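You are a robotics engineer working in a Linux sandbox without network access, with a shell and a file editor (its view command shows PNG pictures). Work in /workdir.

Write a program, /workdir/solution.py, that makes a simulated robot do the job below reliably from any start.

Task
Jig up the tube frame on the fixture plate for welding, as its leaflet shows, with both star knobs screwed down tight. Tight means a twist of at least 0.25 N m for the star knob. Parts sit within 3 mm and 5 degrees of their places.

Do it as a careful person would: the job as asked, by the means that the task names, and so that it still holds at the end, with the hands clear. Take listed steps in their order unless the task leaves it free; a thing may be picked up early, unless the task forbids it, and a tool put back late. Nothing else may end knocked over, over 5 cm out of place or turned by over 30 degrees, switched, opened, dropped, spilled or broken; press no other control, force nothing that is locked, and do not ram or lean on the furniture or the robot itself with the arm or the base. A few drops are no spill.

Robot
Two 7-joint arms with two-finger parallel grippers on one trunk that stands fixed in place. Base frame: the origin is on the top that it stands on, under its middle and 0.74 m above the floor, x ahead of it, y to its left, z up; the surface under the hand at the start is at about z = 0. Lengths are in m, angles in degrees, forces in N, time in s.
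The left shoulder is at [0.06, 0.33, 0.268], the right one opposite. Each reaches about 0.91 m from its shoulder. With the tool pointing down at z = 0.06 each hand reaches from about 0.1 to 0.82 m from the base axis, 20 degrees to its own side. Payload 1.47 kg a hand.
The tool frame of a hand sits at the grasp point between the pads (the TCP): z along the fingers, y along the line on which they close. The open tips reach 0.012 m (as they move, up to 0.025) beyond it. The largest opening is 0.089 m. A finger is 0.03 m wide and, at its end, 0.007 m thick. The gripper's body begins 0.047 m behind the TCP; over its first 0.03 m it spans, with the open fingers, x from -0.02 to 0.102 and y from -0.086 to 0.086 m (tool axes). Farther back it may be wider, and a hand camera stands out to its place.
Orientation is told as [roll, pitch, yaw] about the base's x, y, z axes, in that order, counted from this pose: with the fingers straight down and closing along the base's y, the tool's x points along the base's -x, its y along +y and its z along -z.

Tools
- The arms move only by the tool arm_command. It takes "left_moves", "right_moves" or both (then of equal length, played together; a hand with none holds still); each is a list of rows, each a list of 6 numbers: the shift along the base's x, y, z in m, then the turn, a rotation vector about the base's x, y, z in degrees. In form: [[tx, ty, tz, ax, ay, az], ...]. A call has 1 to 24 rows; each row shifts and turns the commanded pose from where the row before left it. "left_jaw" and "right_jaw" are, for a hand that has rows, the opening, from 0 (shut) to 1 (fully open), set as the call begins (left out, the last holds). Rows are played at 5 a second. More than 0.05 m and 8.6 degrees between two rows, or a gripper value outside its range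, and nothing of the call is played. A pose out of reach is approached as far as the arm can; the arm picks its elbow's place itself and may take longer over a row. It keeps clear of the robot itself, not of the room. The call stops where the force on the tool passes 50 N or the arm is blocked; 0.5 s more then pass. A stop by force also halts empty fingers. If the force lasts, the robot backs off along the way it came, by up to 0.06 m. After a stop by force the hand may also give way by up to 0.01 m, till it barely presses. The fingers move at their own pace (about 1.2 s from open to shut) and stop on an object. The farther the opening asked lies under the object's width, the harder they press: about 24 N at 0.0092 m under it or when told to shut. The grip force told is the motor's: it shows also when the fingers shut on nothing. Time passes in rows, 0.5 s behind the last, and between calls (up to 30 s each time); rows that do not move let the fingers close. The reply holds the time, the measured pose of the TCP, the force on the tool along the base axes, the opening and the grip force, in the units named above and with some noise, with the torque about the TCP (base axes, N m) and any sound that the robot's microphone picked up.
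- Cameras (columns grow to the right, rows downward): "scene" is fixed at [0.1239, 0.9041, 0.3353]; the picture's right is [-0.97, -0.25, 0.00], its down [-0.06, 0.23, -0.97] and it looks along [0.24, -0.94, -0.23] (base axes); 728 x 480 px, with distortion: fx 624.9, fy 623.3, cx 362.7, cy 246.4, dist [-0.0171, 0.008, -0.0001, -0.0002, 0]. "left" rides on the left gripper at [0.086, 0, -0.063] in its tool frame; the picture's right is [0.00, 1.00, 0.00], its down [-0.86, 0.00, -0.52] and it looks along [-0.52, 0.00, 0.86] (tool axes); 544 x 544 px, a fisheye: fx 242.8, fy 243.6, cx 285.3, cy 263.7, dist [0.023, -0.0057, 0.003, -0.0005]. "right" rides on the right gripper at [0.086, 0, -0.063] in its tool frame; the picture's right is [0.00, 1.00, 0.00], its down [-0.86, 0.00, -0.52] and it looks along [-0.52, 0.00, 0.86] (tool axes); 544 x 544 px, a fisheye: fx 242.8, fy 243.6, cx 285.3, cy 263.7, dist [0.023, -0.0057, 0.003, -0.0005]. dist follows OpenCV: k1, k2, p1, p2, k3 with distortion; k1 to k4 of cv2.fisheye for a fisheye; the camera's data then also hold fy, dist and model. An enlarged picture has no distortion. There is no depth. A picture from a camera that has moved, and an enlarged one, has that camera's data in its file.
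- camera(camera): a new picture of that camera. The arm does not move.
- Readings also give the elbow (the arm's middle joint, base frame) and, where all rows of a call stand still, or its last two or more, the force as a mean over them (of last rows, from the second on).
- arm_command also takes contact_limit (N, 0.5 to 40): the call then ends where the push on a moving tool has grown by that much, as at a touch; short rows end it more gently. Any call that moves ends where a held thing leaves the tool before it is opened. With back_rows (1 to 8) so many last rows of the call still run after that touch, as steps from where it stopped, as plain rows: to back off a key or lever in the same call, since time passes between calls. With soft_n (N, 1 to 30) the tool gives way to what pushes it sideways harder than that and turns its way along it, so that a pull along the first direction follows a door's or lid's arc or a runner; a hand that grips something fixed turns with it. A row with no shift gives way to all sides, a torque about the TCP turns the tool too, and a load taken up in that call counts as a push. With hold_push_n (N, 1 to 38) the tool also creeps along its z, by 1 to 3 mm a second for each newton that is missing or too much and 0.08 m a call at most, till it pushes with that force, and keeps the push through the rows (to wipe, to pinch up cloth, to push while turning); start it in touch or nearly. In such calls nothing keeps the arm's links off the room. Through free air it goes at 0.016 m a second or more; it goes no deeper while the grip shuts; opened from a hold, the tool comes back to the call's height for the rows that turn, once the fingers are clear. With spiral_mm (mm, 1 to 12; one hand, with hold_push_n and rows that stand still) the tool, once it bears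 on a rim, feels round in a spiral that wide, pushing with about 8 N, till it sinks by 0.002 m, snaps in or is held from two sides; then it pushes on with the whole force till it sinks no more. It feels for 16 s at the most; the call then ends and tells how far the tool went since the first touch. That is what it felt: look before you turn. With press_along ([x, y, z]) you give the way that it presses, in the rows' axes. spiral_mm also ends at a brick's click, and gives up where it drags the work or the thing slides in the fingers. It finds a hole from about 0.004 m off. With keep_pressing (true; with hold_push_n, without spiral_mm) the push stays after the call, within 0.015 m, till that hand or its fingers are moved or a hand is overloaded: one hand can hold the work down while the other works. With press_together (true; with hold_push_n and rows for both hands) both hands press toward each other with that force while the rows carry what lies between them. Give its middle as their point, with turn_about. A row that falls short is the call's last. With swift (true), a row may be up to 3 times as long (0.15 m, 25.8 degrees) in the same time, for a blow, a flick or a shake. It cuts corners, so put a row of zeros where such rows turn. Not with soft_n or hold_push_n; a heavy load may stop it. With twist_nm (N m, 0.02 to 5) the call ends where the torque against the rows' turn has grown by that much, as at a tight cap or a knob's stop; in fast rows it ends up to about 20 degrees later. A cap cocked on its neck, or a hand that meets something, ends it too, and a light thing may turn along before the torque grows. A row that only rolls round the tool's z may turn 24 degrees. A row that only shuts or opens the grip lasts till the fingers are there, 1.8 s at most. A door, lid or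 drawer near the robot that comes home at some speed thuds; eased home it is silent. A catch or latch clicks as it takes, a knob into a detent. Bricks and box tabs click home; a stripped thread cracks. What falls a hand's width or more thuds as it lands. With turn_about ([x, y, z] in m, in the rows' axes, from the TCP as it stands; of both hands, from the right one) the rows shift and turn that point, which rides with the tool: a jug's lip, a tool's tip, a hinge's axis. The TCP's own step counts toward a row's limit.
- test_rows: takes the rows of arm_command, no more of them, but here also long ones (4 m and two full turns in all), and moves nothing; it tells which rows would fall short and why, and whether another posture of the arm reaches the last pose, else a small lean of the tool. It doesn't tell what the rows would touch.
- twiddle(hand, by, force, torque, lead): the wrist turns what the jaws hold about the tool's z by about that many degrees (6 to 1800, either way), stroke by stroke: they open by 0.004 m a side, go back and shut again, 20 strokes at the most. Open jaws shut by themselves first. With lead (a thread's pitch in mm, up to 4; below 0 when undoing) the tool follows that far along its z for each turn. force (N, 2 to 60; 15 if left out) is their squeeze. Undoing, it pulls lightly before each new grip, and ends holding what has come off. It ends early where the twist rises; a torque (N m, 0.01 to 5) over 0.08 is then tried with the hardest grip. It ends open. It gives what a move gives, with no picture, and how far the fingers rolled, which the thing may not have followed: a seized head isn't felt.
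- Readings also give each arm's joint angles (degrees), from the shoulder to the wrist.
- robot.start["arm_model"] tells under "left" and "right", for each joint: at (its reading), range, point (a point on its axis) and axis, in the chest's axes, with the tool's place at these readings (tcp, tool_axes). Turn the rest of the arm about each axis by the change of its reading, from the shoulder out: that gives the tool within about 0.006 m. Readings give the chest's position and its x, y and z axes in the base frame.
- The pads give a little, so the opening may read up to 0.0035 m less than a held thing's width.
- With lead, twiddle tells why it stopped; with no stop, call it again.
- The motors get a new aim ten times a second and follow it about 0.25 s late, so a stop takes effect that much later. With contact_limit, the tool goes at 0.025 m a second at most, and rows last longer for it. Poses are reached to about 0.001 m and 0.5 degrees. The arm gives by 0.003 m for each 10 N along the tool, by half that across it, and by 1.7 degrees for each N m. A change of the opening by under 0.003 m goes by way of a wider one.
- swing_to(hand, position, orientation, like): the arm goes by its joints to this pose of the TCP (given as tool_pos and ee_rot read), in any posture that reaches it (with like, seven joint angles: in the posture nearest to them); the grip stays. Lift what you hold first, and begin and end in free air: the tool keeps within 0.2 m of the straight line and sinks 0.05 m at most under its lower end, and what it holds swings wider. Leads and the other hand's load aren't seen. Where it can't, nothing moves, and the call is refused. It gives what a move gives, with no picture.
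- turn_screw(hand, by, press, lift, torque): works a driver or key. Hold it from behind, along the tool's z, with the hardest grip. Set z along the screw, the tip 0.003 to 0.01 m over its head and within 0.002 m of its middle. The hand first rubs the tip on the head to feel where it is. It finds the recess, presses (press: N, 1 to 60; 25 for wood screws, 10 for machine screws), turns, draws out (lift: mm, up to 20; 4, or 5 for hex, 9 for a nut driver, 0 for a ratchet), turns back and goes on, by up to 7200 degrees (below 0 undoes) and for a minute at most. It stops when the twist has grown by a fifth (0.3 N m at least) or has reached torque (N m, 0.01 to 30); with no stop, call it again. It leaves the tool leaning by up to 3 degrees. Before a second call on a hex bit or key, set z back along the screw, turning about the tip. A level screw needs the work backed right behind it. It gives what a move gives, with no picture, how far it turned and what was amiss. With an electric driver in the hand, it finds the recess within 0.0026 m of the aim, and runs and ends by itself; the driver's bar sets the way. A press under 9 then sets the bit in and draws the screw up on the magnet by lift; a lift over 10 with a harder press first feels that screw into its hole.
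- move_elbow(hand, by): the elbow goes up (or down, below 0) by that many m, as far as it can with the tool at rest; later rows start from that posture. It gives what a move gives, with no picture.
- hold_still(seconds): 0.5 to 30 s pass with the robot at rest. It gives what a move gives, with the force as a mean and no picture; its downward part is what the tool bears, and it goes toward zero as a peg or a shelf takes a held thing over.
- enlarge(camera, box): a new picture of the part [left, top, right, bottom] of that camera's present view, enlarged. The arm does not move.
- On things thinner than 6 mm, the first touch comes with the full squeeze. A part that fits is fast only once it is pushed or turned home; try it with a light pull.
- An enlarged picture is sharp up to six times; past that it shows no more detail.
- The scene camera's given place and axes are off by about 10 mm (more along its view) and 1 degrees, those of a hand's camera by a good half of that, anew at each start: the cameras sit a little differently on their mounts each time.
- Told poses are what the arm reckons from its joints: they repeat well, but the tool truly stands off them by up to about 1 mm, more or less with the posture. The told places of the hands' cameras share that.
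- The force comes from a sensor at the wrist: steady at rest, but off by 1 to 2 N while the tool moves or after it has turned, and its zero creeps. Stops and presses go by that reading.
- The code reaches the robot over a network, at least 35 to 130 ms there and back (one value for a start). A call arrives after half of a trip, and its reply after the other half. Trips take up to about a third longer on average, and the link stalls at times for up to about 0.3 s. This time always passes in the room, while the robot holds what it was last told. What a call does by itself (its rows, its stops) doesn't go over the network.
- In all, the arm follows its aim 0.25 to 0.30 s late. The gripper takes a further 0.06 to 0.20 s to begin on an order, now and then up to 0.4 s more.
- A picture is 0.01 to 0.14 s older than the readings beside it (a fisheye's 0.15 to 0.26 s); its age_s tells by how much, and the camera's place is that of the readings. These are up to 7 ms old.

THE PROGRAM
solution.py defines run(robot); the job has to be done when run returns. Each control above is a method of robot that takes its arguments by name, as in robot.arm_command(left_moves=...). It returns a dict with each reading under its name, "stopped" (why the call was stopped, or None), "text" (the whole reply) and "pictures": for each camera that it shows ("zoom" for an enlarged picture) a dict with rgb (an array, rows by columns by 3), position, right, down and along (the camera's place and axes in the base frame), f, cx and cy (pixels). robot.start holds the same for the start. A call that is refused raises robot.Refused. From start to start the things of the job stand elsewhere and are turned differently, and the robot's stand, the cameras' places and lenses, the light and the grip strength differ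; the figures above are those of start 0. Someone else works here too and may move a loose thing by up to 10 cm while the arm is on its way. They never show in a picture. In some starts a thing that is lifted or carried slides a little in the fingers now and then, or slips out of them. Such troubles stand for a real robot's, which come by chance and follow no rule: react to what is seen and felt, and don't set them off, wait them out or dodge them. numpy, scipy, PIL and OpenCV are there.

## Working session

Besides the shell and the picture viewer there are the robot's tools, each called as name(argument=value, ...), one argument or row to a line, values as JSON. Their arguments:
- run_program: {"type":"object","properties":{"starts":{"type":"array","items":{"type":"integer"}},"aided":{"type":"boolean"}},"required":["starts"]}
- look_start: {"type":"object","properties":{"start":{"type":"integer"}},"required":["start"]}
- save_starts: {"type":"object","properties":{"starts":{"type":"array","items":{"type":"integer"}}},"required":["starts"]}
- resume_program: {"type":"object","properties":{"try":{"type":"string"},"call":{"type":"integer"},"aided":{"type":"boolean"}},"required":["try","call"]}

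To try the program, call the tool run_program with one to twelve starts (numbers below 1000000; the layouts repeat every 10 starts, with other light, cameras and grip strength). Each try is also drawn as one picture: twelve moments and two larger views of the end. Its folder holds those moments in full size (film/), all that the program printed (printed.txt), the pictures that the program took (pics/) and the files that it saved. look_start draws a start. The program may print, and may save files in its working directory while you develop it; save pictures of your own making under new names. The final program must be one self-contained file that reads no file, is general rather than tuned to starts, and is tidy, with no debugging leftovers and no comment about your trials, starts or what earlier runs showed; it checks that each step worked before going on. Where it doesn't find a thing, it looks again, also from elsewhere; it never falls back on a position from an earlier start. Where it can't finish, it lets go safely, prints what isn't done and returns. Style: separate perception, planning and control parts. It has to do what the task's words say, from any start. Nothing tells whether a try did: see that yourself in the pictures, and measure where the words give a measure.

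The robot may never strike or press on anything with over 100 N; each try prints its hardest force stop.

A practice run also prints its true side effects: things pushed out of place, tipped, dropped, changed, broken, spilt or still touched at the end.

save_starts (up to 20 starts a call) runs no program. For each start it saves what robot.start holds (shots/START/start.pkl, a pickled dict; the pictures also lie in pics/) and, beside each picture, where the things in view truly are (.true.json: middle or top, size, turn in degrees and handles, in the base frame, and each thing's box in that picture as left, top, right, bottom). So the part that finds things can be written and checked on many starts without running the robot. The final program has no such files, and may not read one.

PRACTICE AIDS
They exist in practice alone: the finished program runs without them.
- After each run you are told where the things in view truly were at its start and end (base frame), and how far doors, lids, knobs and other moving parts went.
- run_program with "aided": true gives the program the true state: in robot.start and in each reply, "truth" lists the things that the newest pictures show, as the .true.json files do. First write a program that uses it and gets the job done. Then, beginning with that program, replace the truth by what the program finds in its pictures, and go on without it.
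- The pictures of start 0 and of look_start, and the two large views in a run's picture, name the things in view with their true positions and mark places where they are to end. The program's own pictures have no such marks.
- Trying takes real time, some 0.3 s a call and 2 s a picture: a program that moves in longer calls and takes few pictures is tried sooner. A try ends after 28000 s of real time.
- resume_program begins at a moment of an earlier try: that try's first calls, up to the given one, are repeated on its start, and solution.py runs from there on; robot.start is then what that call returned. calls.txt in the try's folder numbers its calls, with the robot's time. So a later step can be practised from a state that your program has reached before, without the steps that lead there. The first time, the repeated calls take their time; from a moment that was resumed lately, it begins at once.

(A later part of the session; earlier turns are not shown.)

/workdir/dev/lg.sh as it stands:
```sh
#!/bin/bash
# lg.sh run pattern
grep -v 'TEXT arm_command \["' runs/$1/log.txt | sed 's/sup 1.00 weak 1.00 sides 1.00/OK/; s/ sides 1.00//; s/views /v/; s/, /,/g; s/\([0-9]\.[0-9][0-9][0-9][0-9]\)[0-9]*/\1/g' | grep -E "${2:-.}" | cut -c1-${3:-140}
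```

```bash
cd /workdir; cat src/b_perception.py
```

```text
# ======================================================================================
# Perception
# ======================================================================================

LENS_HALF_ANGLE = 63.0


def camera_pose(picture):
    axes = np.array([picture["right"], picture["down"], picture["along"]], float).T
    pose = np.eye(4)
    pose[:3, :3] = Rotation.from_matrix(axes).as_matrix()
    pose[:3, 3] = picture["position"]
    return pose


def to_pixels(lens, points):
    """Project points given in the camera's frame."""
    x, y, z = points[..., 0], points[..., 1], points[..., 2]
    if lens.get("model") == "fisheye":
        off_axis = np.hypot(x, y) + 1e-12
        angle = np.arctan2(off_axis, z)
        scale = angle * np.polyval([*lens["dist"][::-1], 1.0], angle ** 2) / off_axis
    else:
        scale = 1 / np.maximum(z, 1e-6)
    return np.stack([lens["cx"] - 0.5 + lens["f"] * scale * x,
                     lens["cy"] - 0.5 + lens.get("fy", lens["f"]) * scale * y], -1)


class View:
    """A picture from a hand's camera, with the camera's place and the boxes that screen its view."""

    def __init__(self, picture, camera, tool, opening):
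        self.lens = {key: value for key, value in picture.items() if key != "rgb"}
        self.image = np.asarray(picture["rgb"], np.float32)
        self.camera = camera
        self.screens = [(tool, box) for box in hand_boxes(opening)]
        smooth = cv2.GaussianBlur(self.image, (0, 0), 0.8)
        slopes = np.linalg.norm(np.gradient(smooth, axis=0), axis=2)[self.image.max(2) > 25]
        self.faint_edge = max(2.0, 2.5 * float(np.percentile(slopes, 40)))

    def behind(self, screens):
        """The same view, known to be screened by more boxes."""
        view = copy.copy(self)
        view.screens = self.screens + screens
        return view

    def project(self, points):
        return to_pixels(self.lens, apply(inverse(self.camera), points))

    def colours(self, pixels):
        pixels = pixels.astype(np.float32)
        return cv2.remap(self.image, pixels[..., 0], pixels[..., 1], cv2.INTER_CUBIC,
                         borderMode=cv2.BORDER_REPLICATE)

    def shows(self, points):
        """Which points lie in the picture and not behind a screen."""
        local = apply(inverse(self.camera), points)
        pixels = to_pixels(self.lens, local)
        rows, columns = self.image.shape[:2]
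        inside = np.all((pixels > 3) & (pixels < [columns - 4, rows - 4]), axis=-1)
        inside &= local[..., 2] > np.linalg.norm(local, axis=-1) * np.cos(np.radians(LENS_HALF_ANGLE))
        for pose, (low, high) in self.screens:
            eye = (self.camera[:3, 3] - pose[:3, 3]) @ pose[:3, :3]
            per_ray = 1 / ((points - self.camera[:3, 3]) @ pose[:3, :3] + 1e-12)
            a, b = (low - 0.001 - eye) * per_ray, (high + 0.001 - eye) * per_ray
            enter, leave = np.minimum(a, b).max(-1), np.maximum(a, b).min(-1)
            inside &= ~((enter < leave) & (enter < 1) & (leave > 0))
        return inside

    def from_above(self, centre, reach, z, cell):
        """The level plane at z as a map (rows along y, columns along x): points, colours, validity."""
        steps = np.arange(-round(reach / cell), round(reach / cell) + 1) * cell
        x, y = np.meshgrid(centre[0] + steps, centre[1] + steps)
        points = np.stack([x, y, np.full_like(x, z)], -1)
        coarse = self.shows(points[::3, ::3]).astype(np.uint8)
        valid = cv2.resize(cv2.erode(coarse, np.ones((3, 3))), x.shape, interpolation=cv2.INTER_NEAREST)
        return points, self.colours(self.project(points)), valid > 0

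    def pixels_per_metre(self, point):
        return self.lens["f"] / np.linalg.norm(point - self.camera[:3, 3])


def facing_edges(view, edges, pose):
    """The edge samples that a model turns toward the camera."""
    to_eye = apply(inverse(pose), view.camera[:3, 3]) - edges["point"]
    facing = np.einsum("nfk,nk->fn", edges["faces"], to_eye) / np.linalg.norm(to_eye, axis=1)
    return edges[np.where(edges["smooth"], facing.prod(0) < 0, facing.max(0) > 0.2)]


def measure_edges(view, edges, pose, window):
    """Find the picture's edge near each visible edge sample, within `window` pixels.

    Returns the samples, the pixels found, the edges' normals and their strengths.
    """
    edges = facing_edges(view, edges, pose)
    edges = edges[view.shows(apply(pose, edges["point"]))]
    points = apply(pose, edges["point"])
    if not len(points):
        return edges, np.zeros((0, 2)), np.zeros((0, 2)), np.zeros(0)
    pixels = view.project(points)
    along = view.project(points + 1e-4 * edges["tangent"] @ pose[:3, :3].T) - pixels
    along /= np.linalg.norm(along, axis=1, keepdims=True) + 1e-12
    across = along[:, ::-1] * [1, -1]
    offsets = np.arange(-np.ceil(window) - 2, np.ceil(window) + 2.1, 0.5)
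    line = pixels[:, None] + offsets[:, None] * across[:, None]
    profile = sum(view.colours(line + shift * along[:, None]) for shift in (-1, 0, 1)) / 3
    profile = cv2.GaussianBlur(profile, (7, 1), 1.2, borderType=cv2.BORDER_REPLICATE)
    slope = np.linalg.norm(np.gradient(profile, 0.5, axis=1), axis=2)
    before, here, after = slope[:, :-2], slope[:, 1:-1], slope[:, 2:]
    offsets = offsets[1:-1]
    merit = np.sqrt(here) * np.exp(-(offsets / window) ** 2) * ((here >= before) & (here >= after))
    best = (np.arange(len(points)), merit.argmax(1))
    bend = np.minimum(before[best] - 2 * here[best] + after[best], -1e-6)
    offset = offsets[best[1]] + 0.5 * np.clip((before[best] - after[best]) / (2 * bend), -1, 1)
    return edges, pixels + offset[:, None] * across, across, here[best] * (merit[best] > 0)


@dataclass
class Fit:
    pose: np.ndarray
    support: float = 0.0  # mean share of each side that the pictures bear out
    weakest: float = 0.0  # that share for the worst side
    sides: float = 0.0    # share of the sides that are in view
    views: int = 0        # pictures that bear most of it out
    whole: float = 0.0    # share that they bear out of all edges, the inessential ones too
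    relief: float = 0.0   # for a stray: how well the views agree on edges of its own there

    @property
    def sound(self):
        return self.support > 0.8 and self.weakest > 0.45 and self.sides > 0.65

    @property
    def merit(self):
        return (self.support + 0.3 * self.weakest) * min(1.0, self.sides + 0.25)


def fit_edges(views, edges, pose, freedom, slack=0.003, tolerance=0.0003):
    """Move a model from `pose`, at most about `slack` off, onto the pictures' edges.

    `freedom` is the spread allowed in each of the model's own shifts (m) and turns (degrees).
    """
    spread = np.r_[freedom[:3], np.radians(freedom[3:])]
    step = np.zeros(6)

    def misses(step, found):
        moved = pose @ small_pose(step * spread)
        return np.concatenate([np.sum((view.project(apply(moved, samples["point"])) - pixels) * normals, 1)
                               for view, (samples, pixels, normals, _) in zip(views, found)])

    for narrowing in (1.0, 0.7, 0.45, 0.25, 0.1, 0.0, 0.0):
        moved = pose @ small_pose(step * spread)
        scales = [view.pixels_per_metre(moved[:3, 3]) for view in views]
        floors = [max(1.0, tolerance * scale) for scale in scales]
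        windows = [max(1.8 * floor, narrowing * slack * scale) for floor, scale in zip(floors, scales)]
        found = [measure_edges(view, edges, moved, window) for view, window in zip(views, windows)]
        counts = [len(each[0]) for each in found]
        sides = np.concatenate([each[0]["side"] for each in found])
        if np.sum(sides >= 0) < 8:
            return Fit(moved)
        clear = np.concatenate([each[3] / view.faint_edge for view, each in zip(views, found)])
        trust = np.clip(clear / 2, 0, 1) ** 2 * np.where(sides < 0, 0.3, 1.0)
        soft = np.repeat(windows, counts) / 3.5
        miss = misses(step, found)
        slopes = np.stack([(misses(step + 1e-3 * unit, found) - miss) / 1e-3 for unit in np.eye(6)], 1)
        change = np.zeros(6)
        for _ in range(4):
            weight = trust / (soft ** 2 + (miss + slopes @ change) ** 2)
            change = np.linalg.solve(slopes.T * weight @ slopes + np.eye(6), -slopes.T @ (weight * miss) - step)
        step = step + change
    borne_out = (np.abs(miss + slopes @ change) < np.repeat(floors, counts)) & (clear > 1)
    needed = edges["side"][edges["side"] >= 0]
    all_sides = np.flatnonzero(np.bincount(needed) > 3)
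    shares = [borne_out[sides == side].mean() for side in all_sides if np.sum(sides == side) > 2] or [0.0]
    owners = np.repeat(np.arange(len(views)), counts)
    agreeing = sum(np.sum(borne_out & (owners == k) & (sides >= 0)) > 0.5 * np.sum((edges["side"] >= 0) & ~edges["smooth"])
                   for k in range(len(views)))
    return Fit(pose @ small_pose(step * spread), np.mean(shares), min(shares), len(shares) / len(all_sides), agreeing,
               borne_out.mean())


def refit(views, edges, pose, freedom, tries=16):
    """Like fit_edges, but from other starts as well where the first leaves doubt."""
    best, chance = fit_edges(views, edges, pose, freedom), np.random.default_rng(0)
    for _ in range(tries):
        if best.support > 0.94:
            break
        step = chance.normal(size=6) * np.r_[freedom[:3], np.radians(freedom[3:])]
        fit = fit_edges(views, edges, pose @ small_pose(step), freedom)
        if fit.support * fit.sides > best.support * best.sides + 0.03:
            best = fit
    return best


def is_colour(name, colours):
    if " or " in name:
        return np.any([is_colour(each, colours) for each in name.split(" or ")], axis=0)
    red, green, blue = np.moveaxis(colours, -1, 0) + 1
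    if name == "steel":
        return (blue > 0.78 * red) & (blue > 70) & (green < 1.25 * red)
    if name == "red":
        return green < 0.55 * red
    if name == "yellow":
        return (np.minimum(red, green) - blue > 0.44 * np.maximum(red, green)) & (green > 60)
    if name == "brass":
        return (green - blue > 0.3 * red) | (np.minimum(red, green) > 200)
    if name == "paper":
        return (blue > 0.74 * np.maximum(red, green)) & (green > 90)
    return (blue > 0.75 * red) & (green < 1.2 * red) & (green < 100)


def edge_directions(colours):
    """Maps of the cosine and sine of twice the direction across edges; faint edges count nearly as strong ones."""
    along_y, along_x = np.gradient(cv2.GaussianBlur(colours, (0, 0), 0.7), axis=(0, 1))
    xx, yy, xy = np.sum(along_x ** 2, 2), np.sum(along_y ** 2, 2), np.sum(along_x * along_y, 2)
    return [part / (xx + yy + 16) for part in (xx - yy, 2 * xy)]


def match_outlines(view, outlines, colour, yaws, centre, reach, z, cell, most):
    """Level poses at which the outlines run along edges and enclose the colour, best first."""
    points, colours, valid = view.from_above(centre, reach, z, cell)
    maps = [cv2.GaussianBlur(each * valid, (0, 0), 0.7) for each in edge_directions(colours)]
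    maps.append(np.float32(is_colour(colour, colours) & valid))
    spots, normals, sides = (np.concatenate(part) for part in zip(*(walk_outline(o, 1.5 * cell) for o in outlines)))
    weights = np.bincount(sides)[sides] ** -0.6
    weights /= weights.sum()
    inner = (spots - 0.003 * normals)[::2]
    margin, size = int(np.linalg.norm(spots, axis=1).max() / cell) + 3, len(valid)
    maps = [np.pad(each, margin) for each in maps]

    def gather(image, places, factors):
        total = np.zeros((size, size), np.float32)
        for (i, j), factor in zip(np.rint(places / cell).astype(int) + margin, factors):
            cv2.scaleAdd(image[j:j + size, i:i + size], factor, total, dst=total)
        return total

    best, best_yaw = np.zeros((size, size), np.float32), np.zeros((size, size))
    for yaw in yaws:
        turn = make_pose(yaw=yaw)[:2, :2].T
        twice = 2 * (np.arctan2(normals[:, 1], normals[:, 0]) + np.radians(yaw))
        score = gather(maps[0], spots @ turn, weights * np.cos(twice))
        score += gather(maps[1], spots @ turn, weights * np.sin(twice))
        score *= gather(maps[2], inner @ turn, np.full(len(inner), 1 / len(inner)))
        best_yaw[score > best] = yaw
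        best = np.maximum(best, score)
    poses = []
    while len(poses) < most and best.max() > 0.25:
        j, i = np.unravel_index(best.argmax(), best.shape)
        poses.append(make_pose(*points[j, i], yaw=best_yaw[j, i]))
        covered = np.float32(0.7 * spots @ poses[-1][:2, :2].T / cell + [i, j])
        cv2.fillConvexPoly(best, np.rint(cv2.convexHull(covered)).astype(np.int32), 0)
    return poses


def yellow_discs(view, centre, reach, z, cell):
    """Round yellow patches on the level plane at z: (middle, radius)."""
    points, colours, valid = view.from_above(centre, reach, z, cell)
    patches = cv2.findContours(np.uint8(is_colour("yellow", colours) & valid), cv2.RETR_EXTERNAL, cv2.CHAIN_APPROX_NONE)
    for patch in patches[0]:
        (i, j), radius = cv2.minEnclosingCircle(patch)
        if cv2.contourArea(patch) > 0.6 * np.pi * radius ** 2:
            yield points[0, 0] + [i * cell, j * cell, 0], radius * cell


def find_plate(view):
    """The plate's pose in one picture, by its rings and holes, or None."""
    discs = yellow_discs(view, view.camera[:2, 3], 0.5, PLATE_HEIGHT, 0.0015)
    seen = np.array([complex(*middle[:2]) for middle, radius in discs if abs(radius - RING_RADIUS) < 0.004])
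    rings, matches = RINGS @ [1, 1j], []
    for (a, b), (p, q) in itertools.product(itertools.permutations(seen, 2), itertools.combinations(rings, 2)):
        turn = (b - a) / (q - p)
        if abs(abs(turn) - 1) < 0.12 and turn.real > 0:
            gaps = np.abs(a + turn * (rings[:, None] - p) - seen).min(1)
            matches.append((np.minimum(gaps, 0.015).sum(), a - turn * p, turn))
    for _, middle, turn in sorted(matches, key=lambda match: match[0])[:6]:
        pose = make_pose(middle.real, middle.imag, PLATE_HEIGHT, yaw=np.angle(turn, deg=True))
        pose = along_sight(view, pose, view.camera[2, 3] + (PLATE_HEIGHT - view.camera[2, 3]) / abs(turn))
        for slack in (0.006, 0.003):
            fit = fit_edges([view], PLATE_EDGES, pose, (0.02, 0.02, 0.02, 3, 3, 5), slack)
            pose = fit.pose
        if fit.support > 0.6 and fit.views:
            return pose
    return None


def calibrate(views, plates):
    """From several views of the plate: the camera's true pose in its told one, and the plate's."""
    holes = [apply(plate, HOLES) for plate in plates]
    shown = [view.shows(points) for view, points in zip(views, holes)]
    pixels = [view.project(points[keep]) for view, points, keep in zip(views, holes, shown)]

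    def misses(guess):
        error, plate = small_pose(guess[:6]), make_pose(*guess[6:9], yaw=np.degrees(guess[9]))
        return np.concatenate([
            (to_pixels(view.lens, apply(inverse(view.camera @ error) @ plate, HOLES[keep])) - seen).ravel()
            for view, keep, seen in zip(views, shown, pixels)])

    guess = np.r_[np.zeros(6), plates[0][:3, 3], np.radians(yaw_of(plates[0]))]
    result = least_squares(misses, guess, x_scale=0.001)
    plate = make_pose(*result.x[6:9], yaw=np.degrees(result.x[9]))
    return small_pose(result.x[:6]), plate


def find_leaflet_feet(views, plate):
    """Rows of (x, y): where the free table beyond the plate ends at the foot of a leaflet."""
    ends = []
    for view in views:
        points, colours, valid = view.from_above(plate[:2, 3], 0.6, 0.0, 0.005)
        beyond = np.abs(points[0, :, 0] - plate[0, 3] - 0.27) < 0.13
        paper = cv2.morphologyEx(np.uint8(is_colour("paper", colours)), cv2.MORPH_OPEN, np.ones((5, 1))) > 0
        free = np.cumprod((valid & ~paper)[:, beyond], axis=1).sum(1)
        ends.append(points[0, beyond, 0][0] + 0.005 * (free - 1))
    return np.c_[minimum_filter1d(np.max(ends, axis=0), 5), points[:, 0, 1]]


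def has_colour(view, kind, pose):
    """Whether the top face at this pose has the kind's colour."""
    points, normals, _ = walk_outline(kind.face, 0.003)
    points = apply(pose, np.c_[points - 0.003 * normals, np.zeros(len(points))])
    points = points[view.shows(points)]
    return len(points) > 0 and is_colour(kind.colour, view.colours(view.project(points)[None])).mean() > 0.6


# Freedoms of a fit: shifts along, then turns about, the thing's own axes.
ANY_HEIGHT = (0.01, 0.01, 0.01, 0.01, 0.01, 10)
AT_REST = (0.003, 0.003, 0.0003, 0.01, 0.01, 2)
IN_HAND = (0.004, 0.001, 0.002, 0.3, 2, 0.5)
SEATED = (0.002, 0.002, 0.001, 1, 1, 2)
ANY_WAY = (0.01, 0.01, 0.01, 15, 15, 15)
NEARLY_KNOWN = (0.001, 0.001, 0.001, 1, 1, 1)
RECKONING = (0.001, 0.001, 0.001, 0.2, 0.2, 0.2)


def along_sight(view, pose, z):
    """The pose moved along the camera's line of sight to the height z."""
    eye, moved = view.camera[:3, 3], pose.copy()
    moved[:3, 3] = eye + (pose[:3, 3] - eye) * (z - eye[2]) / (pose[2, 3] - eye[2])
    return moved


def propose_parts(view, kind, centre, reach, z, most):
    """Rough poses of upright parts of a kind with their tops near the height z."""
    cell = 0.003 if kind.radius > 0.05 else 0.0015
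    yaws = np.arange(0, 360 / kind.turns, np.degrees(1.5 * cell / kind.radius)) if kind.turns else [0.0]
    return match_outlines(view, [kind.face], kind.colour, yaws, centre, reach, z, cell, most)


def find_upright_pins(views, centre, reach):
    """Pins by their yellow caps, where two views agree on a cap's place and size."""
    rays = [(number, view.camera[:3, 3], middle - view.camera[:3, 3], radius) for number, view in enumerate(views)
            for middle, radius in yellow_discs(view, centre, reach, 0.05, 0.001) if 0.005 < radius < 0.011]
    caps = []
    for (a, eye_a, ray_a, size_a), (b, eye_b, ray_b, size_b) in itertools.combinations(rays, 2):
        spans = np.linalg.lstsq(np.c_[ray_a, -ray_b], eye_b - eye_a, rcond=None)[0]
        ends = np.array([eye_a + spans[0] * ray_a, eye_b + spans[1] * ray_b])
        sized = np.all(np.abs(spans * [size_a, size_b] - 0.0073) < 0.0015)
        if a != b and sized and np.linalg.norm(ends[0] - ends[1]) < 0.002 and 0.04 < ends[0, 2] < 0.085:
            caps.append(ends.mean(0))
    found = []
    while caps:
        same = np.linalg.norm(np.array(caps) - caps[0], axis=1) < 0.008
        found.append(Fit(make_pose(*np.mean(np.array(caps)[same], axis=0)), 1.0, 1.0, 1.0, 2))
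        caps = [cap for cap, taken in zip(caps, same) if not taken]
    return found


def find_parts(views, kind, centre, reach, floor):
    """Upright parts of a kind within `reach` of `centre`; two views or more fix their heights."""
    if kind is PIN:
        return find_upright_pins(views, centre, reach)
    found = []
    for view in views:
        for rough in propose_parts(view, kind, centre, reach, floor + kind.height, 8):
            if any(np.linalg.norm(along_sight(view, rough, f.pose[2, 3])[:2, 3] - f.pose[:2, 3]) < 0.012 for f in found):
                continue
            edges = kind.edges_at(rough)
            first = fit_edges([view], edges, rough, ANY_HEIGHT, 0.004)
            if first.support < 0.7:
                continue
            for shift in (0, 0.006, -0.006, 0.012, -0.012):
                fit = fit_edges(views, edges, along_sight(view, first.pose, rough[2, 3] + shift), ANY_HEIGHT)
                if fit.sound and fit.views > 1 and has_colour(view, kind, fit.pose):
                    found.append(fit)
                    break
    return found


def distinct(parts_and_fits):
    """Of findings that share a spot, keep the best."""
    kept = []
    for part, _ in sorted(parts_and_fits, key=lambda pair: -pair[1].support - pair[1].weakest):
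        if not any(other.holds(part.pose[:3, 3]) for other in kept):
            kept.append(part)
    return kept


class Relief:
    """A block of space over the table, with the edges (by direction) and colours that views agree on."""
    DIRECTIONS = 12
    TOP = 0.108
    SCALE = 250

    def __init__(self, views, colour, centre, reach, cell, known_edges, is_taken):
        self.step = np.array([cell, cell, 1.5 * cell])
        count = round(reach / cell)
        self.origin = np.r_[centre[:2] - count * cell, 0.0]
        self.shape = (int(self.TOP / self.step[2]) + 1, 2 * count + 1, 2 * count + 1)
        seen, cosine, sine, coloured = np.moveaxis(sum(self.sweep(view, colour, known_edges) for view in views), -1, 0)
        weight = self.SCALE / np.maximum(seen, 2)
        coloured[is_taken(self.origin + self.step * np.moveaxis(np.indices(self.shape)[::-1], 0, -1))] = -2
        self.colour = np.int16(weight * coloured).ravel()
        self.edges = [np.int16(weight * (x * cosine + y * sine)).ravel() for x, y in circle(1, self.DIRECTIONS)]

    def sweep(self, view, colour, known_edges):
        """One view's share: its maps, less the edges of known things, drawn along its rays through the block."""
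        eye, cell, z = view.camera[:3, 3], self.step[0] / 2, 0.03
        reach = cell * (self.shape[1] - 1)
        points, colours, valid = view.from_above(self.origin[:2] + reach, 1.3 * reach + 0.02, z, cell)
        fresh = np.ones(valid.shape, np.float32)
        for edges, pose in known_edges:
            edges = facing_edges(view, edges, pose)
            rays = apply(pose, edges["point"][:, None] + edges["tangent"][:, None] * [[-0.002], [0.002]]) - eye
            lines = (eye + rays * (z - eye[2]) / rays[..., 2:] - points[0, 0])[..., :2] / cell
            cv2.polylines(fresh, np.rint(lines).astype(np.int32), False, 0.0, 3)
        maps = [cv2.GaussianBlur(-fresh * each, (0, 0), 1.5) for each in edge_directions(colours)]
        maps = np.float32(np.dstack([valid, *maps, is_colour(colour, colours)]) * valid[..., None])
        levels = []
        for height in np.arange(self.shape[0]) * self.step[2]:
            scale = (eye[2] - z) / (eye[2] - height)
            corner = (eye + scale * (self.origin - eye) - points[0, 0])[:2] / cell
            levels.append(cv2.warpAffine(maps, np.c_[2 * scale * np.eye(2), corner], self.shape[1:],
                                         flags=cv2.WARP_INVERSE_MAP | cv2.INTER_LINEAR))
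        return np.array(levels)

    @staticmethod
    def template(kind, pose):
        """Samples of the edges that show of a part this way up; a lying cylinder shows by its shading."""
        edges, shaded = kind.edges_at(pose), kind.edges[kind.edges["smooth"] & (abs(pose[2, 2]) < 0.8)]
        edges = np.concatenate([edges[(edges["side"] >= 0) & ~edges["smooth"]], shaded[shaded["faces"][:, 0] @ pose[2, :3] > 0]])
        shares = np.cumsum(np.bincount(edges["side"])[edges["side"]] ** -0.5)
        return edges[np.searchsorted(shares, np.linspace(0.01, 0.99, 48) * shares[-1])]

    def cells(self, offsets):
        return np.rint(offsets / self.step).astype(int) @ [1, self.shape[1], self.shape[1] ** 2]

    def volumes_for(self, edges, pose):
        along = edges["tangent"] @ pose[:2, :3].T @ [1, 1j]
        return [self.edges[k] for k in np.rint(np.angle(along) / np.pi * self.DIRECTIONS).astype(int) % self.DIRECTIONS]

    def score(self, kind, pose):
        edges = self.template(kind, pose)
        cells = np.clip(self.cells(apply(pose, edges["point"]) - self.origin), 0, len(self.colour) - 1)
        return np.mean([volume[cell] for volume, cell in zip(self.volumes_for(edges, pose), cells)]) / self.SCALE

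    def matches(self, kind, lie, most):
        """The best places and turns about the vertical for a part that lies one way up: (score, pose)."""
        edges, cloud = self.template(kind, lie), apply(lie, kind.cloud - kind.middle)
        lie = make_pose(z=-cloud[:, 2].min()) @ lie @ make_pose(*-kind.middle)
        levels, rows = self.shape[0] - int(np.ptp(cloud[:, 2]) / self.step[2]) - 2, self.shape[1]
        margin = int(np.linalg.norm(cloud[:, :2], axis=1).max() / self.step[0]) + 2
        first = margin * (rows + 1)
        best, best_yaw = np.zeros((2, max(levels, 1) * rows * rows - 2 * first), np.float32)

        def gather(volumes, points):
            total = np.zeros(len(best), np.int16)
            for volume, start in zip(volumes, first + self.cells(points)):
                total += volume[start:start + len(best)]
            return total / np.float32(self.SCALE * len(points))

        period = 360 if abs(lie[2, 2]) < 0.999 else 360 / (kind.turns or 360)
        for yaw in np.arange(0, period * (levels > 0), np.degrees(1.5 / margin)):
            pose = make_pose(yaw=yaw) @ lie
            coloured = gather(itertools.repeat(self.colour), apply(pose, kind.core[::len(kind.core) // 8]))
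            score = gather(self.volumes_for(edges, pose), apply(pose, edges["point"]))
            score *= np.maximum(0.2 + 0.8 * coloured, 0)
            np.putmask(best_yaw, score > best, yaw)
            np.maximum(best, score, out=best)
        best, best_yaw = (np.pad(each, first).reshape(-1, rows, rows)[:, margin:-margin, margin:-margin]
                          for each in (best, best_yaw))
        found, apart = [], int(0.012 / self.step[0])
        while len(found) < most and best.max() > 0:
            k, j, i = peak = np.unravel_index(best.argmax(), best.shape)
            spot = self.origin + self.step * [i + margin, j + margin, k]
            found.append((best[peak], make_pose(*spot, yaw=best_yaw[peak]) @ lie))
            best[:, max(0, j - apart):j + apart + 1, max(0, i - apart):i + apart + 1] = 0
        return found


def lies(kind):
    """The ways up in which a part may come to rest, level or leaning."""
    if kind.is_long:
        rolls = range(0 if kind is BAR else -90, 91, 30)
        return [make_pose(roll=roll, pitch=pitch) for roll in rolls for pitch in (0, 6, 12, 18, 25)]
    if kind is GUSSET:
        return [make_pose(roll=roll, pitch=pitch) for roll in range(-90, 91, 18) for pitch in (0, 12, 24, 38, 52)]
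    return [make_pose(roll=roll) @ make_pose(yaw=spin) for roll in range(0, 181 if kind.shank else 91, 15)
            for spin in ((0, 17, 34) if kind is KNOB and roll % 180 else (0,))]


def look_alikes(kind, pose):
    """Poses that are easily mistaken for the given one."""
    turns = [make_pose(roll=roll, yaw=yaw) for roll in range(0, 360, 90 if kind in TUBES else 180) for yaw in (0, 180)]
    turns += [make_pose(yaw=yaw) for yaw in (13, 26, 39) if kind is KNOB]
    return [pose @ make_pose(*kind.middle) @ turn @ make_pose(*-kind.middle) for turn in turns]


def colour_share(views, kind, pose):
    """How much of a part at this pose has its kind's colour."""
    points = apply(pose, kind.core)
    shown = [view.shows(points) for view in views]
    coloured = [is_colour(kind.colour, view.colours(view.project(points)[None]))[0] for view in views]
    return np.sum(np.logical_and(shown, coloured)) / max(1, np.sum(shown))


def collar_belies(views, pose):
    """Whether the pictures show brass at the top of a knob in this pose, or none at its collar."""
    for z, way in ((-0.002, 1), (0.002 - KNOB.length, -1)):
        ring, brass = apply(pose, np.c_[circle(0.0095, 12), np.full(12, z)]), []
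        for view in views:
            to_eye = view.camera[:3, 3] - ring.mean(0)
            if way * pose[:3, 2] @ to_eye > -0.03 * np.linalg.norm(to_eye):
                brass += list(is_colour("brass", view.colours(view.project(ring)[None]))[0, view.shows(ring)])
        if len(brass) > 8 and (np.mean(brass) > 0.5 if way > 0 else np.mean(brass) < 0.3):
            return True
    return False


def find_strays(views, kind, centre, reach, bench, hints):
    """Fits of parts of a kind that are new to the bench and may lie any way up near `centre`, best first."""
    cell = float(np.clip(kind.radius / 12, 0.002, 0.004))
    relief = Relief(views, kind.colour, centre, reach + kind.span + 3 * cell, cell, bench.known_edges(), bench.is_taken)
    matches = sorted((match for lie in lies(kind) for match in relief.matches(kind, lie, 10)), key=lambda match: -match[0])
    views = [view.behind([(bench.plate, PLATE_BOX)]) for view in views]

    def refine(poses):
        fits = (fit_edges(views, kind.edges_at(pose), pose, ANY_WAY, 0.004, 0.0005) for pose in poses)
        fits = (fit_edges(views, kind.edges_at(fit.pose), fit.pose, ANY_WAY, 0.002, 0.0005) for fit in fits if fit.support > 0.5)
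        return [replace(fit, relief=relief.score(kind, fit.pose)) for fit in fits
                if fit.sides > 0.6 and colour_share(views, kind, fit.pose) > 0.3
                and not (kind is KNOB and collar_belies(views, fit.pose))
                and bench.is_new(Part(kind, fit.pose)) and bench.bears(Part(kind, fit.pose))]

    def best_apart(fits):
        kept = []
        for fit in sorted(fits, key=lambda fit: -fit.merit - fit.relief):
            if not any(Part(kind, other.pose).holds(apply(fit.pose, kind.middle), 0.008) for other in kept):
                kept.append(fit)
        return kept

    fits = best_apart(refine([*hints, *(pose for _, pose in matches[:150 if reach > 0.05 else 60])]))[:5]
    return best_apart(fits + refine(pose for fit in fits for pose in look_alikes(kind, fit.pose)))


def fit_in_hand(views, kind, expected, tool):
    """A held part's pose; it may have slid or turned between the pads."""
    edges = kind.edges_at(np.eye(4))
    best = fit_edges(views, edges, expected, IN_HAND)
    pads = tool @ make_pose(z=finger_reach(kind.width) - 0.008)
    for turn, out, across in itertools.product((0, 3, -3, 6, -6, 10, -10, 15, -15), (0, 0.004), (0, 0.004, -0.004, 0.009, -0.009)):
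        if best.support > 0.95:
            break
        fit = fit_edges(views, edges, pads @ make_pose(across, 0, out, pitch=turn) @ inverse(pads) @ expected, IN_HAND)
        if fit.merit > best.merit + 0.02 and fit.whole > best.whole - 0.04:
            best = fit
    return best
```

```bash
cd /workdir; dev/lg.sh 025_start44 "STEP|DROP|MISHAP|INJECT|SEARCH|close|no option|lowered" 150 | tail -n +25 | head -90
```

```text
287 423 STEP 9 short tube 1
297 440 DROP short tube [303.8,173.7,131.2,-0.1,0.1,84.5]
299 442 MISHAP the short tube slipped out of the fingers
300 443 STEP 9 short tube 2
324 459 SEARCH short tube [0.302 0.163 0.132] TRUE [([309,231,29],13)]
339 491   close TRUE [([309,231,29],13)]
372 533   lowered [-0.2,0.6,-0.4,-0.3,-0.1,-0.0] False [ 0.  -0.4 -0.6]
375 536 STEP 10 corner gusset 1
394 562   lowered [0.5,-0.2,-0.1,0.1,0.0,0.1] False [0.2 0.5 0.2]
397 566 STEP 10 corner gusset 2
409 580 STEP 11 corner gusset 1
428 604   lowered [0.5,-0.0,0.3,0.1,0.1,-0.1] True [0.  0.  0.3]
431 607 STEP 11 corner gusset 2
442 623 STEP 12 clamp bar 1
462 648 MISHAP the fingers met something on their way to the clamp bar
463 649 STEP 12 clamp bar 2
487 665 SEARCH clamp bar [ 0.445 -0.258  0.006] TRUE [([435,-341,6],0)]
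502 689   close TRUE [([435,-341,6],0)]
532 731   lowered [0.3,0.5,0.5,-0.0,-0.0,0.1] False [-0.3 -0.1 -0.6]
535 734 STEP 13 clamp bar 1
555 767   lowered [0.1,0.3,0.5,0.0,-0.0,-0.1] False [-0.3 -0.4 -0.4]
558 771 STEP 14 clamp washer 1
575 790   lowered [0.6,0.0,0.5,-0.0,0.1,-0.2] True [-0.4  0.   0.5]
578 793 STEP 15 clamp washer 1
588 806 DROP clamp washer [331.0,-94.1,127.8,0.3,0.1,0.5]
590 808 MISHAP the clamp washer slipped out of the fingers
591 810 STEP 15 clamp washer 2
615 826 SEARCH clamp washer [ 0.329 -0.037  0.128] TRUE [([326,-54,39],162)]
627 844 SEARCH clamp washer [ 0.43  -0.096  0.03 ] TRUE [([326,-54,39],162)]
642 868   close TRUE [([326,-54,39],162)]
670 917 STEP 13 clamp bar 2
694 934 SEARCH clamp bar [ 0.161 -0.027  0.006] TRUE [([158,-25,6],0)]
709 961   close TRUE [([158,-25,6],0)]
750 1016   lowered [0.2,0.5,-0.1,-0.2,-0.0,-0.1] False [-0.4 -0.3  0.5]
753 1020 STEP 15 clamp washer 3
767 1041 STEP 13 clamp bar 3
791 1058 SEARCH clamp bar [ 0.161 -0.027  0.006] TRUE [([158,-26,6],0)]
806 1080   close TRUE [([158,-26,6],0)]
835 1121   lowered [0.2,-0.2,0.5,-0.1,-0.0,-0.2] False [ 0.1 -0.6 -1.5]
838 1124 STEP 15 clamp washer 4
852 1144 STEP 13 clamp bar 4
877 1166 SEARCH clamp bar [ 0.159 -0.025  0.006] TRUE [([158,-25,6],0)]
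892 1188   close TRUE [([158,-25,6],0)]
921 1229   lowered [-0.1,-0.1,0.3,0.0,-0.1,0.0] True [-0.2  0.  -3.1]
924 1232 STEP 15 clamp washer 5
938 1252 STEP 13 clamp bar 5
962 1269 SEARCH clamp bar [ 0.161 -0.047  0.006] TRUE [([158,-45,6],0)]
977 1292   close TRUE [([158,-45,6],0)]
1006 1335   lowered [-0.2,-0.0,0.5,-0.1,0.0,0.0] True [ 0.2  0.1 -2.9]
1009 1338 STEP 15 clamp washer 6
1026 1369 STEP 13 clamp bar 6
1050 1386 SEARCH clamp bar [ 0.161 -0.027  0.006] TRUE [([158,-25,6],0)]
1065 1408   close TRUE [([158,-25,6],0)]
1094 1452   lowered [-0.1,0.1,0.4,0.1,-0.0,0.2] True [ 0.1  0.  -3.3]
1097 1455 STEP 15 clamp washer 7
1111 1475 STEP 13 clamp bar 7
1135 1492 SEARCH clamp bar [ 0.161 -0.027  0.006] TRUE [([159,-24,6],0)]
1150 1516   close TRUE [([159,-24,6],0)]
1191 1567   lowered [0.4,0.1,0.4,0.1,-0.0,0.0] False [ 0.7  0.7 -0.5]
1194 1570 STEP 15 clamp washer 8
1208 1590 STEP 13 clamp bar 8
1232 1607 SEARCH clamp bar [ 0.161 -0.027  0.006] TRUE [([158,-25,6],0)]
1247 1631   close TRUE [([158,-25,6],0)]
1277 1675   lowered [0.1,0.1,0.5,-0.2,0.0,-0.1] True [-0.1 -0.1 -2.7]
1286 1683 STEP 15 clamp washer 9
1300 1703 STEP 13 clamp bar 9
1324 1720 SEARCH clamp bar [ 0.161 -0.027  0.006] TRUE [([158,-25,6],0)]
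1339 1740   close TRUE [([158,-25,6],0)]
1368 1782   lowered [0.1,-0.2,0.5,-0.0,0.1,-0.3] False [ 0.4  0.2 -0.7]
1371 1786 STEP 15 clamp washer 10
1385 1806 STEP 13 clamp bar 10
1409 1822 SEARCH clamp bar [ 0.161 -0.047  0.006] TRUE [([158,-46,6],0)]
1424 1848   close TRUE [([158,-46,6],0)]
1453 1890   lowered [0.0,0.0,0.8,-0.3,-0.1,0.2] True [ 0.2  0.3 -3.3]
1456 1893 STEP 15 clamp washer 11
1470 1913 STEP 13 clamp bar 11
1496 1935 SEARCH clamp bar [ 0.161 -0.027  0.006] TRUE [([158,-24,6],0)]
1511 1961   close TRUE [([158,-24,6],0)]
1542 2004   lowered [0.1,0.2,0.4,-0.2,-0.1,0.1] True [-0.2  0.  -2.6]
1545 2007 STEP 15 clamp washer 12
1559 2027 STEP 13 clamp bar 12
1583 2044 SEARCH clamp bar [ 0.161 -0.027  0.006] TRUE [([158,-25,6],0)]
1598 2072   close TRUE [([158,-25,6],0)]
1631 2118   lowered [-0.0,-0.7,0.3,-0.1,-0.1,-0.2] True [-1.   0.  -1.7]
1634 2121 STEP 15 clamp washer 13
1648 2142 STEP 13 clamp bar 13
1672 2158 SEARCH clamp bar [ 0.161 -0.047  0.006] TRUE [([157,-45,6],0)]
1687 2179   close TRUE [([157,-45,6],0)]
1716 2219   lowered [0.5,0.1,0.1,-0.1,-0.4,-0.2] False [ 0.6  0.3 -0.1]
1725 2226 STEP 15 clamp washer 14
```

```bash
cd /workdir; dev/lg.sh 025_start46 "STEP|DROP|MISHAP|INJECT|close|no option" 130 | awk '$1>400' | head -40; echo; dev/lg.sh 025_start45 "STEP|DROP|MISHAP|INJECT|close|no option|chose" 130 | awk '$1>250' | head -40
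```

```text
425 571   close TRUE [([334,-66,64],177)]
459 613 STEP 14 clamp washer 1
469 625 DROP clamp washer [329.5,-72.6,128.4,0.3,0.0,-0.3]
471 628 MISHAP the clamp washer slipped out of the fingers
472 629 STEP 14 clamp washer 2
511 665   close TRUE [([331,-60,36],0)]
539 709 STEP 13 clamp bar 3
578 750   close TRUE [([161,-45,6],180)]
616 802 STEP 14 clamp washer 3
630 822 STEP 13 clamp bar 4
670 872   close TRUE []
702 915 STEP 14 clamp washer 4
718 939 STEP 13 clamp bar 5
757 984   close TRUE []
789 1029 STEP 14 clamp washer 5
803 1050 STEP 13 clamp bar 6
842 1089   close TRUE [([161,-24,6],180)]
874 1130 STEP 14 clamp washer 6
888 1150 STEP 13 clamp bar 7
927 1189   close TRUE []
959 1231 STEP 14 clamp washer 7
973 1252 STEP 13 clamp bar 8
1014 1298   close TRUE [([161,-44,6],180)]
1052 1347 STEP 14 clamp washer 8
1069 1378 STEP 13 clamp bar 9
1108 1417   close TRUE [([161,-24,6],180)]
1140 1460 STEP 14 clamp washer 9
1154 1481 STEP 13 clamp bar 10
1193 1522   close TRUE [([161,-25,6],180)]
1226 1572 STEP 14 clamp washer 10
1240 1592 STEP 13 clamp bar 11
1280 1640   close TRUE [([161,-44,6],180)]
1312 1684 STEP 14 clamp washer 11
1328 1709 STEP 13 clamp bar 12
1367 1746   close TRUE []
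1399 1788 STEP 14 clamp washer 12
1413 1807 STEP 13 clamp bar 13
1452 1846   close TRUE []
1484 1889 STEP 14 clamp washer 13
1498 1909 STEP 13 clamp bar 14

258 382 STEP 9 short tube 1
263 386   chose left [204.8,461.8,30.4,0.0,12.0,-1.6] [284.9,217.5,64.7,0.0,12.0,180.2] 1
272 399 DROP short tube [204.5,461.4,134.5,-0.2,11.9,-1.7]
274 402 MISHAP the short tube slipped out of the fingers
275 403 STEP 9 short tube 2
314 451   close TRUE [([161,469,10],0)]
329 476   chose left [200.5,459.1,30.1,0.2,12.0,-13.0] [284.9,217.5,64.7,0.0,12.0,180.2] 0
338 492 MISHAP the short tube slipped out of the fingers
339 493 STEP 9 short tube 3
378 540   close TRUE [([211,351,10],90)]
390 560   no option left 0
392 560   no option left 1
458 560   no option left 33
458 560 MISHAP the hands cannot get at the short tube
461 612 STEP 9 short tube 4
500 659   close TRUE [([211,351,10],90)]
512 678   no option left 0
514 678   no option left 1
580 678   no option left 33
580 678 MISHAP the hands cannot get at the short tube
583 732 STEP 9 short tube 5
622 782   close TRUE [([211,351,10],90)]
634 803   no option left 0
636 803   no option left 1
702 803   no option left 33
702 803 MISHAP the hands cannot get at the short tube
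705 858 STEP 9 short tube 6
744 905   close TRUE [([211,351,10],90)]
756 922   no option left 0
758 922   no option left 1
824 922   no option left 33
824 922 MISHAP the hands cannot get at the short tube
827 970 STEP 9 short tube 7
866 1011   close TRUE [([211,351,10],90)]
878 1029   no option left 0
880 1029   no option left 1
946 1029   no option left 33
946 1029 MISHAP the hands cannot get at the short tube
949 1077 STEP 9 short tube 8
988 1123   close TRUE [([211,351,10],90)]
```

```bash
cd /workdir; dev/lg.sh 025_start42 "STEP|DROP|MISHAP|INJECT|close|no option|BLOCKED|SHORT|lowered" 130 | head -150
```

```text
0 0 INJECT [1,11,13]
36 79 STEP 0 stop pin 1
53 116   lowered [0.0,0.4,0.1,-0.1,-0.1,0.2] False [-0.6 -0.5  1.2]
56 119 STEP 1 stop pin 1
66 133 DROP stop pin [294.7,-95.4,152.0,-0.1,-0.1,-0.0]
68 135 MISHAP the stop pin slipped out of the fingers
69 136 STEP 1 stop pin 2
108 181   close TRUE [([288,-118,47],91)]
108 181   no option right 0
108 181   no option left 0
122 215 STEP 1 stop pin 3
155 260   close TRUE [([139,-65,12],90)]
172 288   lowered [-0.2,0.3,-0.2,-0.2,-0.0,0.1] False [ 0.   0.  -0.8]
183 296 STEP 2 stop pin 1
202 321   lowered [0.2,0.5,0.0,-0.1,0.0,-0.1] False [ 0.1 -0.9  1.4]
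205 325 STEP 3 stop pin 1
214 336 MISHAP the stop pin slipped out of the fingers
215 338 STEP 3 stop pin 2
254 384   close TRUE [([280,-294,29],0)]
271 412   lowered [0.2,0.2,0.2,-0.2,-0.2,-0.0] False [-0.6  0.2  1.9]
274 415 STEP 4 stop pin 1
293 438   lowered [-0.0,0.6,16.7,0.1,0.2,0.1] True [ 0.6  0.5 -0.7]
297 449 STEP 5 stop pin 1
297 449   no option right 0
297 449   no option left 0
317 488 STEP 5 stop pin 2
356 535   close TRUE [([140,-124,23],0)]
373 562   lowered [0.1,0.2,0.1,0.2,-0.1,0.2] False [-0.7 -1.1  2.7]
376 565 STEP 6 long tube 1
388 584 MISHAP the long tube slipped out of the fingers
389 586 STEP 6 long tube 2
428 635   close TRUE [([280,187,10],90)]
443 655   close TRUE [([280,187,10],90)]
458 674   close TRUE [([280,187,10],90)]
486 732   close TRUE [([280,187,10],90)]
501 753   close TRUE [([280,187,10],90)]
528 806   close TRUE [([280,187,10],90)]
543 827   close TRUE [([280,187,10],90)]
584 922   close TRUE [([280,187,10],90)]
612 978   close TRUE [([280,187,10],90)]
627 992   close TRUE [([280,187,10],90)]
642 1009   close TRUE [([280,187,10],90)]
670 1055   close TRUE [([280,187,10],90)]
710 1128   close TRUE [([280,187,10],90)]
725 1145   close TRUE [([280,187,10],90)]
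733 1163 MISHAP the fingers met something on their way to the long tube
734 1164 STEP 6 long tube 3
773 1210   close TRUE [([219,225,10],90)]
788 1228   close TRUE [([219,225,10],90)]
815 1279   close TRUE [([219,225,10],90)]
854 1352   close TRUE [([219,225,10],90)]
906 1455   close TRUE [([219,225,10],90)]
921 1472   close TRUE [([219,225,10],90)]
962 1543   close TRUE [([219,225,10],90)]
977 1559   close TRUE [([219,225,10],90)]
999 1601   lowered [-0.1,-0.3,-0.5,-0.1,-0.1,0.0] False [ 3.2  0.4 -1. ]
1005 1606 STEP 7 long tube 1
1030 1641   lowered [0.4,0.0,0.8,0.2,-0.1,0.3] True [ 0.2  0.  -1.8]
1033 1644 STEP 8 short tube 1
1054 1669   lowered [-1.2,-0.2,1.9,0.2,0.1,-0.1] True [ 0.1  0.1 -1.5]
1057 1672 STEP 8 short tube 2
1079 1701   lowered [0.0,0.0,-0.1,0.2,-0.1,0.0] False [ 0.1 -0.5  0.9]
1082 1704 STEP 9 short tube 1
1104 1735   lowered [0.8,0.4,19.6,0.1,-0.3,0.1] True [-0.1  0.3  0.3]
1115 1746   lowered [-0.1,0.3,20.4,0.1,-0.1,0.2] True [0.  0.1 0.3]
1126 1758   lowered [-0.2,-0.1,20.4,-0.2,0.1,0.2] True [ 0.4 -0.3 -0.1]
1127 1760 MISHAP the short tube did not go into its place
1134 1770 STEP 9 short tube 2
1173 1815   close TRUE [([300,215,10],0)]
1206 1860   lowered [-0.1,0.0,6.1,-0.1,0.0,0.0] True [0.7 0.1 0.6]
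1217 1869   lowered [0.5,0.2,21.5,-0.1,0.2,0.2] True [ 0.   0.1 -1.4]
1229 1881   lowered [0.8,0.2,6.4,-0.4,0.2,0.4] True [0.2 0.5 0.4]
1230 1883 MISHAP the short tube did not go into its place
1236 1892 STEP 9 short tube 3
1275 1937   close TRUE [([360,214,10],0)]
1328 2001   close TRUE [([256,35,44],90)]
1328 2001 STEP 6 long tube 4
1328 2001   no option left 0
1328 2001   no option right 0
1328 2001   no option left 0
1328 2001   no option right 0
1335 2035 STEP 6 long tube 5
1374 2079   close TRUE [([260,36,44],90)]
1386 2096   no option left 0
1386 2096   no option right 0
1401 2125 STEP 6 long tube 6
1440 2167   close TRUE [([275,311,10],180)]
1481 2222   lowered [0.2,-0.5,16.9,-0.0,-0.3,-0.1] True [ 0.  -0.1 -1.7]
1493 2231   lowered [0.1,0.3,14.5,-0.2,-0.3,0.3] True [-0.1  0.2 -2.1]
1503 2241   lowered [0.9,-0.6,22.6,-0.1,-0.3,0.3] True [ 0.8  0.5 -1.2]
1504 2242 MISHAP the long tube did not go into its place
1510 2252 STEP 6 long tube 7
1550 2303   close TRUE [([159,15,10],180)]
1582 2350   lowered [0.4,-0.3,19.3,0.1,-0.2,0.2] True [ 1.5 -0.8 -1.3]
1583 2350 BLOCKED [250.5,16.7,81.7,0.4,0.6,-89.9] [249.8,16.1,100.0,0.2,0.5,-89.8] [ 0.6 -0.1 -2.1] [ 85.2   0.2 -24.1 144.2   0. 
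1583 2350 MISHAP the right arm was blocked
```

```bash
cd /workdir; dev/lg.sh 025_start42 "." 200 | awk '$1>=376 && $1<=1010' | grep -v TEXT | head -90
```

```text
376 565   inspect ([-0.61,0.05,0.1],-0.0,0.0) OK v1
376 565 STEP 6 long tube 1
378 569   chose left [285.2,215.4,27.2,0.0,0.0,175.2] [250.1,16.8,62.0,0.0,0.0,89.8] 0
381 575   before grasp ([0.37,-0.27,0.62],-0.17,0.0) OK v1 0.026 0.017
385 580   down [-0.3,-0.4,-0.4,-0.1,0.1,0.2] False [-0.1  0.3 -0.4] j4 172.5
386 581   shut 0.02 0.02
388 584 MISHAP the long tube slipped out of the fingers
389 586 STEP 6 long tube 2
413 602 SEARCH long tube [0.268 0.121 0.132] TRUE [([280,187,10],90)]
413 602   strays long tube 4 [([282,189,10],3,'m0.91 r0.51'),([263,189,30],89,'m0.69 r0.43'),([285,182,52],144,'m0.54 r0.41')]
428 635   close TRUE [([280,187,10],90)]
428 635   strays long tube 5 [([284,188,10],180,'m0.80 r0.55')]
443 655   close TRUE [([280,187,10],90)]
443 655   strays long tube 5 [([281,188,10],90,'m0.87 r0.45')]
458 674   close TRUE [([280,187,10],90)]
458 674   strays long tube 5 [([284,188,10],0,'m0.81 r0.53'),([285,188,32],82,'m0.36 r0.22')]
471 698 SEARCH long tube [0.19  0.127 0.03 ] TRUE [([280,187,10],90)]
471 698   strays long tube 4 [([281,189,10],3,'m0.91 r0.52'),([277,187,33],89,'m0.69 r0.42'),([267,170,41],96,'m0.61 r0.40')]
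486 732   close TRUE [([280,187,10],90)]
486 732   strays long tube 5 [([282,189,10],1,'m0.76 r0.57')]
501 753   close TRUE [([280,187,10],90)]
501 753   strays long tube 5 [([280,189,10],92,'m0.86 r0.46')]
513 772 SEARCH long tube [0.43  0.127 0.03 ] TRUE [([280,187,10],90)]
513 772   strays long tube 4 [([261,191,10],92,'m1.24 r0.51'),([261,187,28],64,'m0.70 r0.34'),([291,183,51],35,'m0.61 r0.43')]
528 806   close TRUE [([280,187,10],90)]
528 806   strays long tube 5 [([281,189,10],180,'m0.81 r0.58')]
543 827   close TRUE [([280,187,10],90)]
543 827   strays long tube 5 [([284,189,10],179,'m0.79 r0.60')]
556 850 SEARCH long tube [ 0.19  -0.093  0.03 ] TRUE [([280,187,10],90)]
556 850   strays long tube 4 [([194,9,81],93,'m0.65 r0.28'),([297,74,75],94,'m0.73 r0.18'),([295,-101,70],86,'m0.66 r0.19')]
569 886 SEARCH long tube [0.19  0.337 0.03 ] TRUE [([280,187,10],90)]
569 886   strays long tube 4 [([260,190,11],87,'m0.84 r0.50'),([297,201,40],95,'m0.73 r0.45'),([341,196,30],39,'m0.54 r0.30')]
584 922   close TRUE [([280,187,10],90)]
584 922   strays long tube 5 [([279,189,10],178,'m0.84 r0.56')]
597 944 SEARCH long tube [ 0.43  -0.093  0.03 ] TRUE [([280,187,10],90)]
597 944   strays long tube 4 [([524,28,41],32,'m0.74 r0.31'),([544,-17,10],101,'m0.74 r0.25'),([439,-24,40],50,'m0.66 r0.29')]
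612 978   close TRUE [([280,187,10],90)]
612 978   strays long tube 5 []
627 992   close TRUE [([280,187,10],90)]
627 992   strays long tube 5 []
642 1009   close TRUE [([280,187,10],90)]
642 1009   strays long tube 5 [([441,-22,43],68,'m0.68 r0.24')]
655 1029 SEARCH long tube [0.43  0.337 0.03 ] TRUE [([280,187,10],90)]
655 1029   strays long tube 4 [([355,200,36],33,'m0.69 r0.44'),([520,447,71],87,'m0.67 r0.25'),([354,391,16],18,'m0.47 r0.27')]
670 1055   close TRUE [([280,187,10],90)]
670 1055   strays long tube 5 [([327,186,9],179,'m0.59 r0.51')]
683 1073 SEARCH long tube [ 0.19  -0.303  0.03 ] TRUE [([280,187,10],90)]
683 1073   strays long tube 4 [([301,-151,45],87,'m0.61 r0.24'),([257,-136,50],41,'m0.55 r0.14')]
695 1100 SEARCH long tube [ 0.43  -0.303  0.03 ] TRUE [([280,187,10],90)]
695 1100   strays long tube 4 [([325,-243,16],80,'m0.87 r0.26'),([334,-217,44],25,'m0.92 r0.20'),([593,-206,51],85,'m0.67 r0.22')]
710 1128   close TRUE [([280,187,10],90)]
710 1128   strays long tube 5 []
725 1145   close TRUE [([280,187,10],90)]
725 1145   strays long tube 5 [([334,-207,45],89,'m0.58 r0.19')]
727 1155   chose left [229.0,192.1,27.6,-1.4,-0.6,-3.3] [250.0,-33.2,62.0,0.0,0.0,89.8] 0
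729 1158   before grasp ([2.34,0.45,0.32],-0.05,0.01) sup 0.80 weak 0.57 v1 0.0236 0.0176
733 1163   down [-0.1,0.5,8.0,0.5,-0.0,-0.3] True [-0.7 -0.1  1.2] j4 179.0
733 1163 MISHAP the fingers met something on their way to the long tube
734 1164 STEP 6 long tube 3
746 1172   review long tube ([-0.19,-0.43,1.04],-0.08,2.35) sup 0.98 weak 0.96 v4
758 1180 SEARCH long tube [0.279 0.189 0.01 ] TRUE [([219,225,10],90)]
758 1180   strays long tube 4 [([199,229,10],92,'m1.18 r0.55'),([201,231,31],92,'m0.78 r0.41'),([219,216,45],72,'m0.55 r0.33')]
773 1210   close TRUE [([219,225,10],90)]
773 1210   strays long tube 5 [([218,227,10],0,'m0.86 r0.56')]
788 1228   close TRUE [([219,225,10],90)]
788 1228   strays long tube 5 [([218,227,10],180,'m0.83 r0.55')]
800 1245 SEARCH long tube [0.19  0.127 0.03 ] TRUE [([219,225,10],90)]
800 1245   strays long tube 4 [([221,227,10],3,'m0.86 r0.51'),([206,221,39],96,'m0.65 r0.39')]
815 1279   close TRUE [([219,225,10],90)]
815 1279   strays long tube 5 [([215,227,9],180,'m0.79 r0.54')]
827 1298 SEARCH long tube [0.43  0.127 0.03 ] TRUE [([219,225,10],90)]
827 1298   strays long tube 4 []
839 1320 SEARCH long tube [0.19  0.337 0.03 ] TRUE [([219,225,10],90)]
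839 1320   strays long tube 4 [([219,226,9],88,'m0.98 r0.48'),([237,231,27],94,'m0.70 r0.39'),([408,20,47],73,'m0.66 r0.10')]
854 1352   close TRUE [([219,225,10],90)]
854 1352   strays long tube 5 [([220,227,10],0,'m0.85 r0.55'),([217,223,51],29,'m0.43 r0.32')]
866 1369 SEARCH long tube [0.43  0.337 0.03 ] TRUE [([219,225,10],90)]
866 1369   strays long tube 4 []
879 1398 SEARCH long tube [ 0.19  -0.093  0.03 ] TRUE [([219,225,10],90)]
879 1398   strays long tube 4 [([310,-122,48],60,'m0.69 r0.23'),([298,75,74],87,'m0.73 r0.17'),([194,8,80],93,'m0.61 r0.28')]
891 1422 SEARCH long tube [ 0.43  -0.093  0.03 ] TRUE [([219,225,10],90)]
891 1422   strays long tube 4 [([524,21,43],36,'m0.74 r0.30'),([543,-14,10],105,'m0.72 r0.24'),([440,6,38],147,'m0.60 r0.28')]
906 1455   close TRUE [([219,225,10],90)]
906 1455   strays long tube 5 []
921 1472   close TRUE [([219,225,10],90)]
921 1472   strays long tube 5 []
921 1472 UNWIND [136.6 -53.9 -94.8 110.9 -57.   74.3  16.5]
935 1492 SEARCH long tube [ 0.19  -0.303  0.03 ] TRUE [([219,225,10],90)]
935 1492   strays long tube 4 [([309,-143,37],20,'m0.51 r0.26')]
947 1516 SEARCH long tube [ 0.43  -0.303  0.03 ] TRUE [([219,225,10],90)]
```

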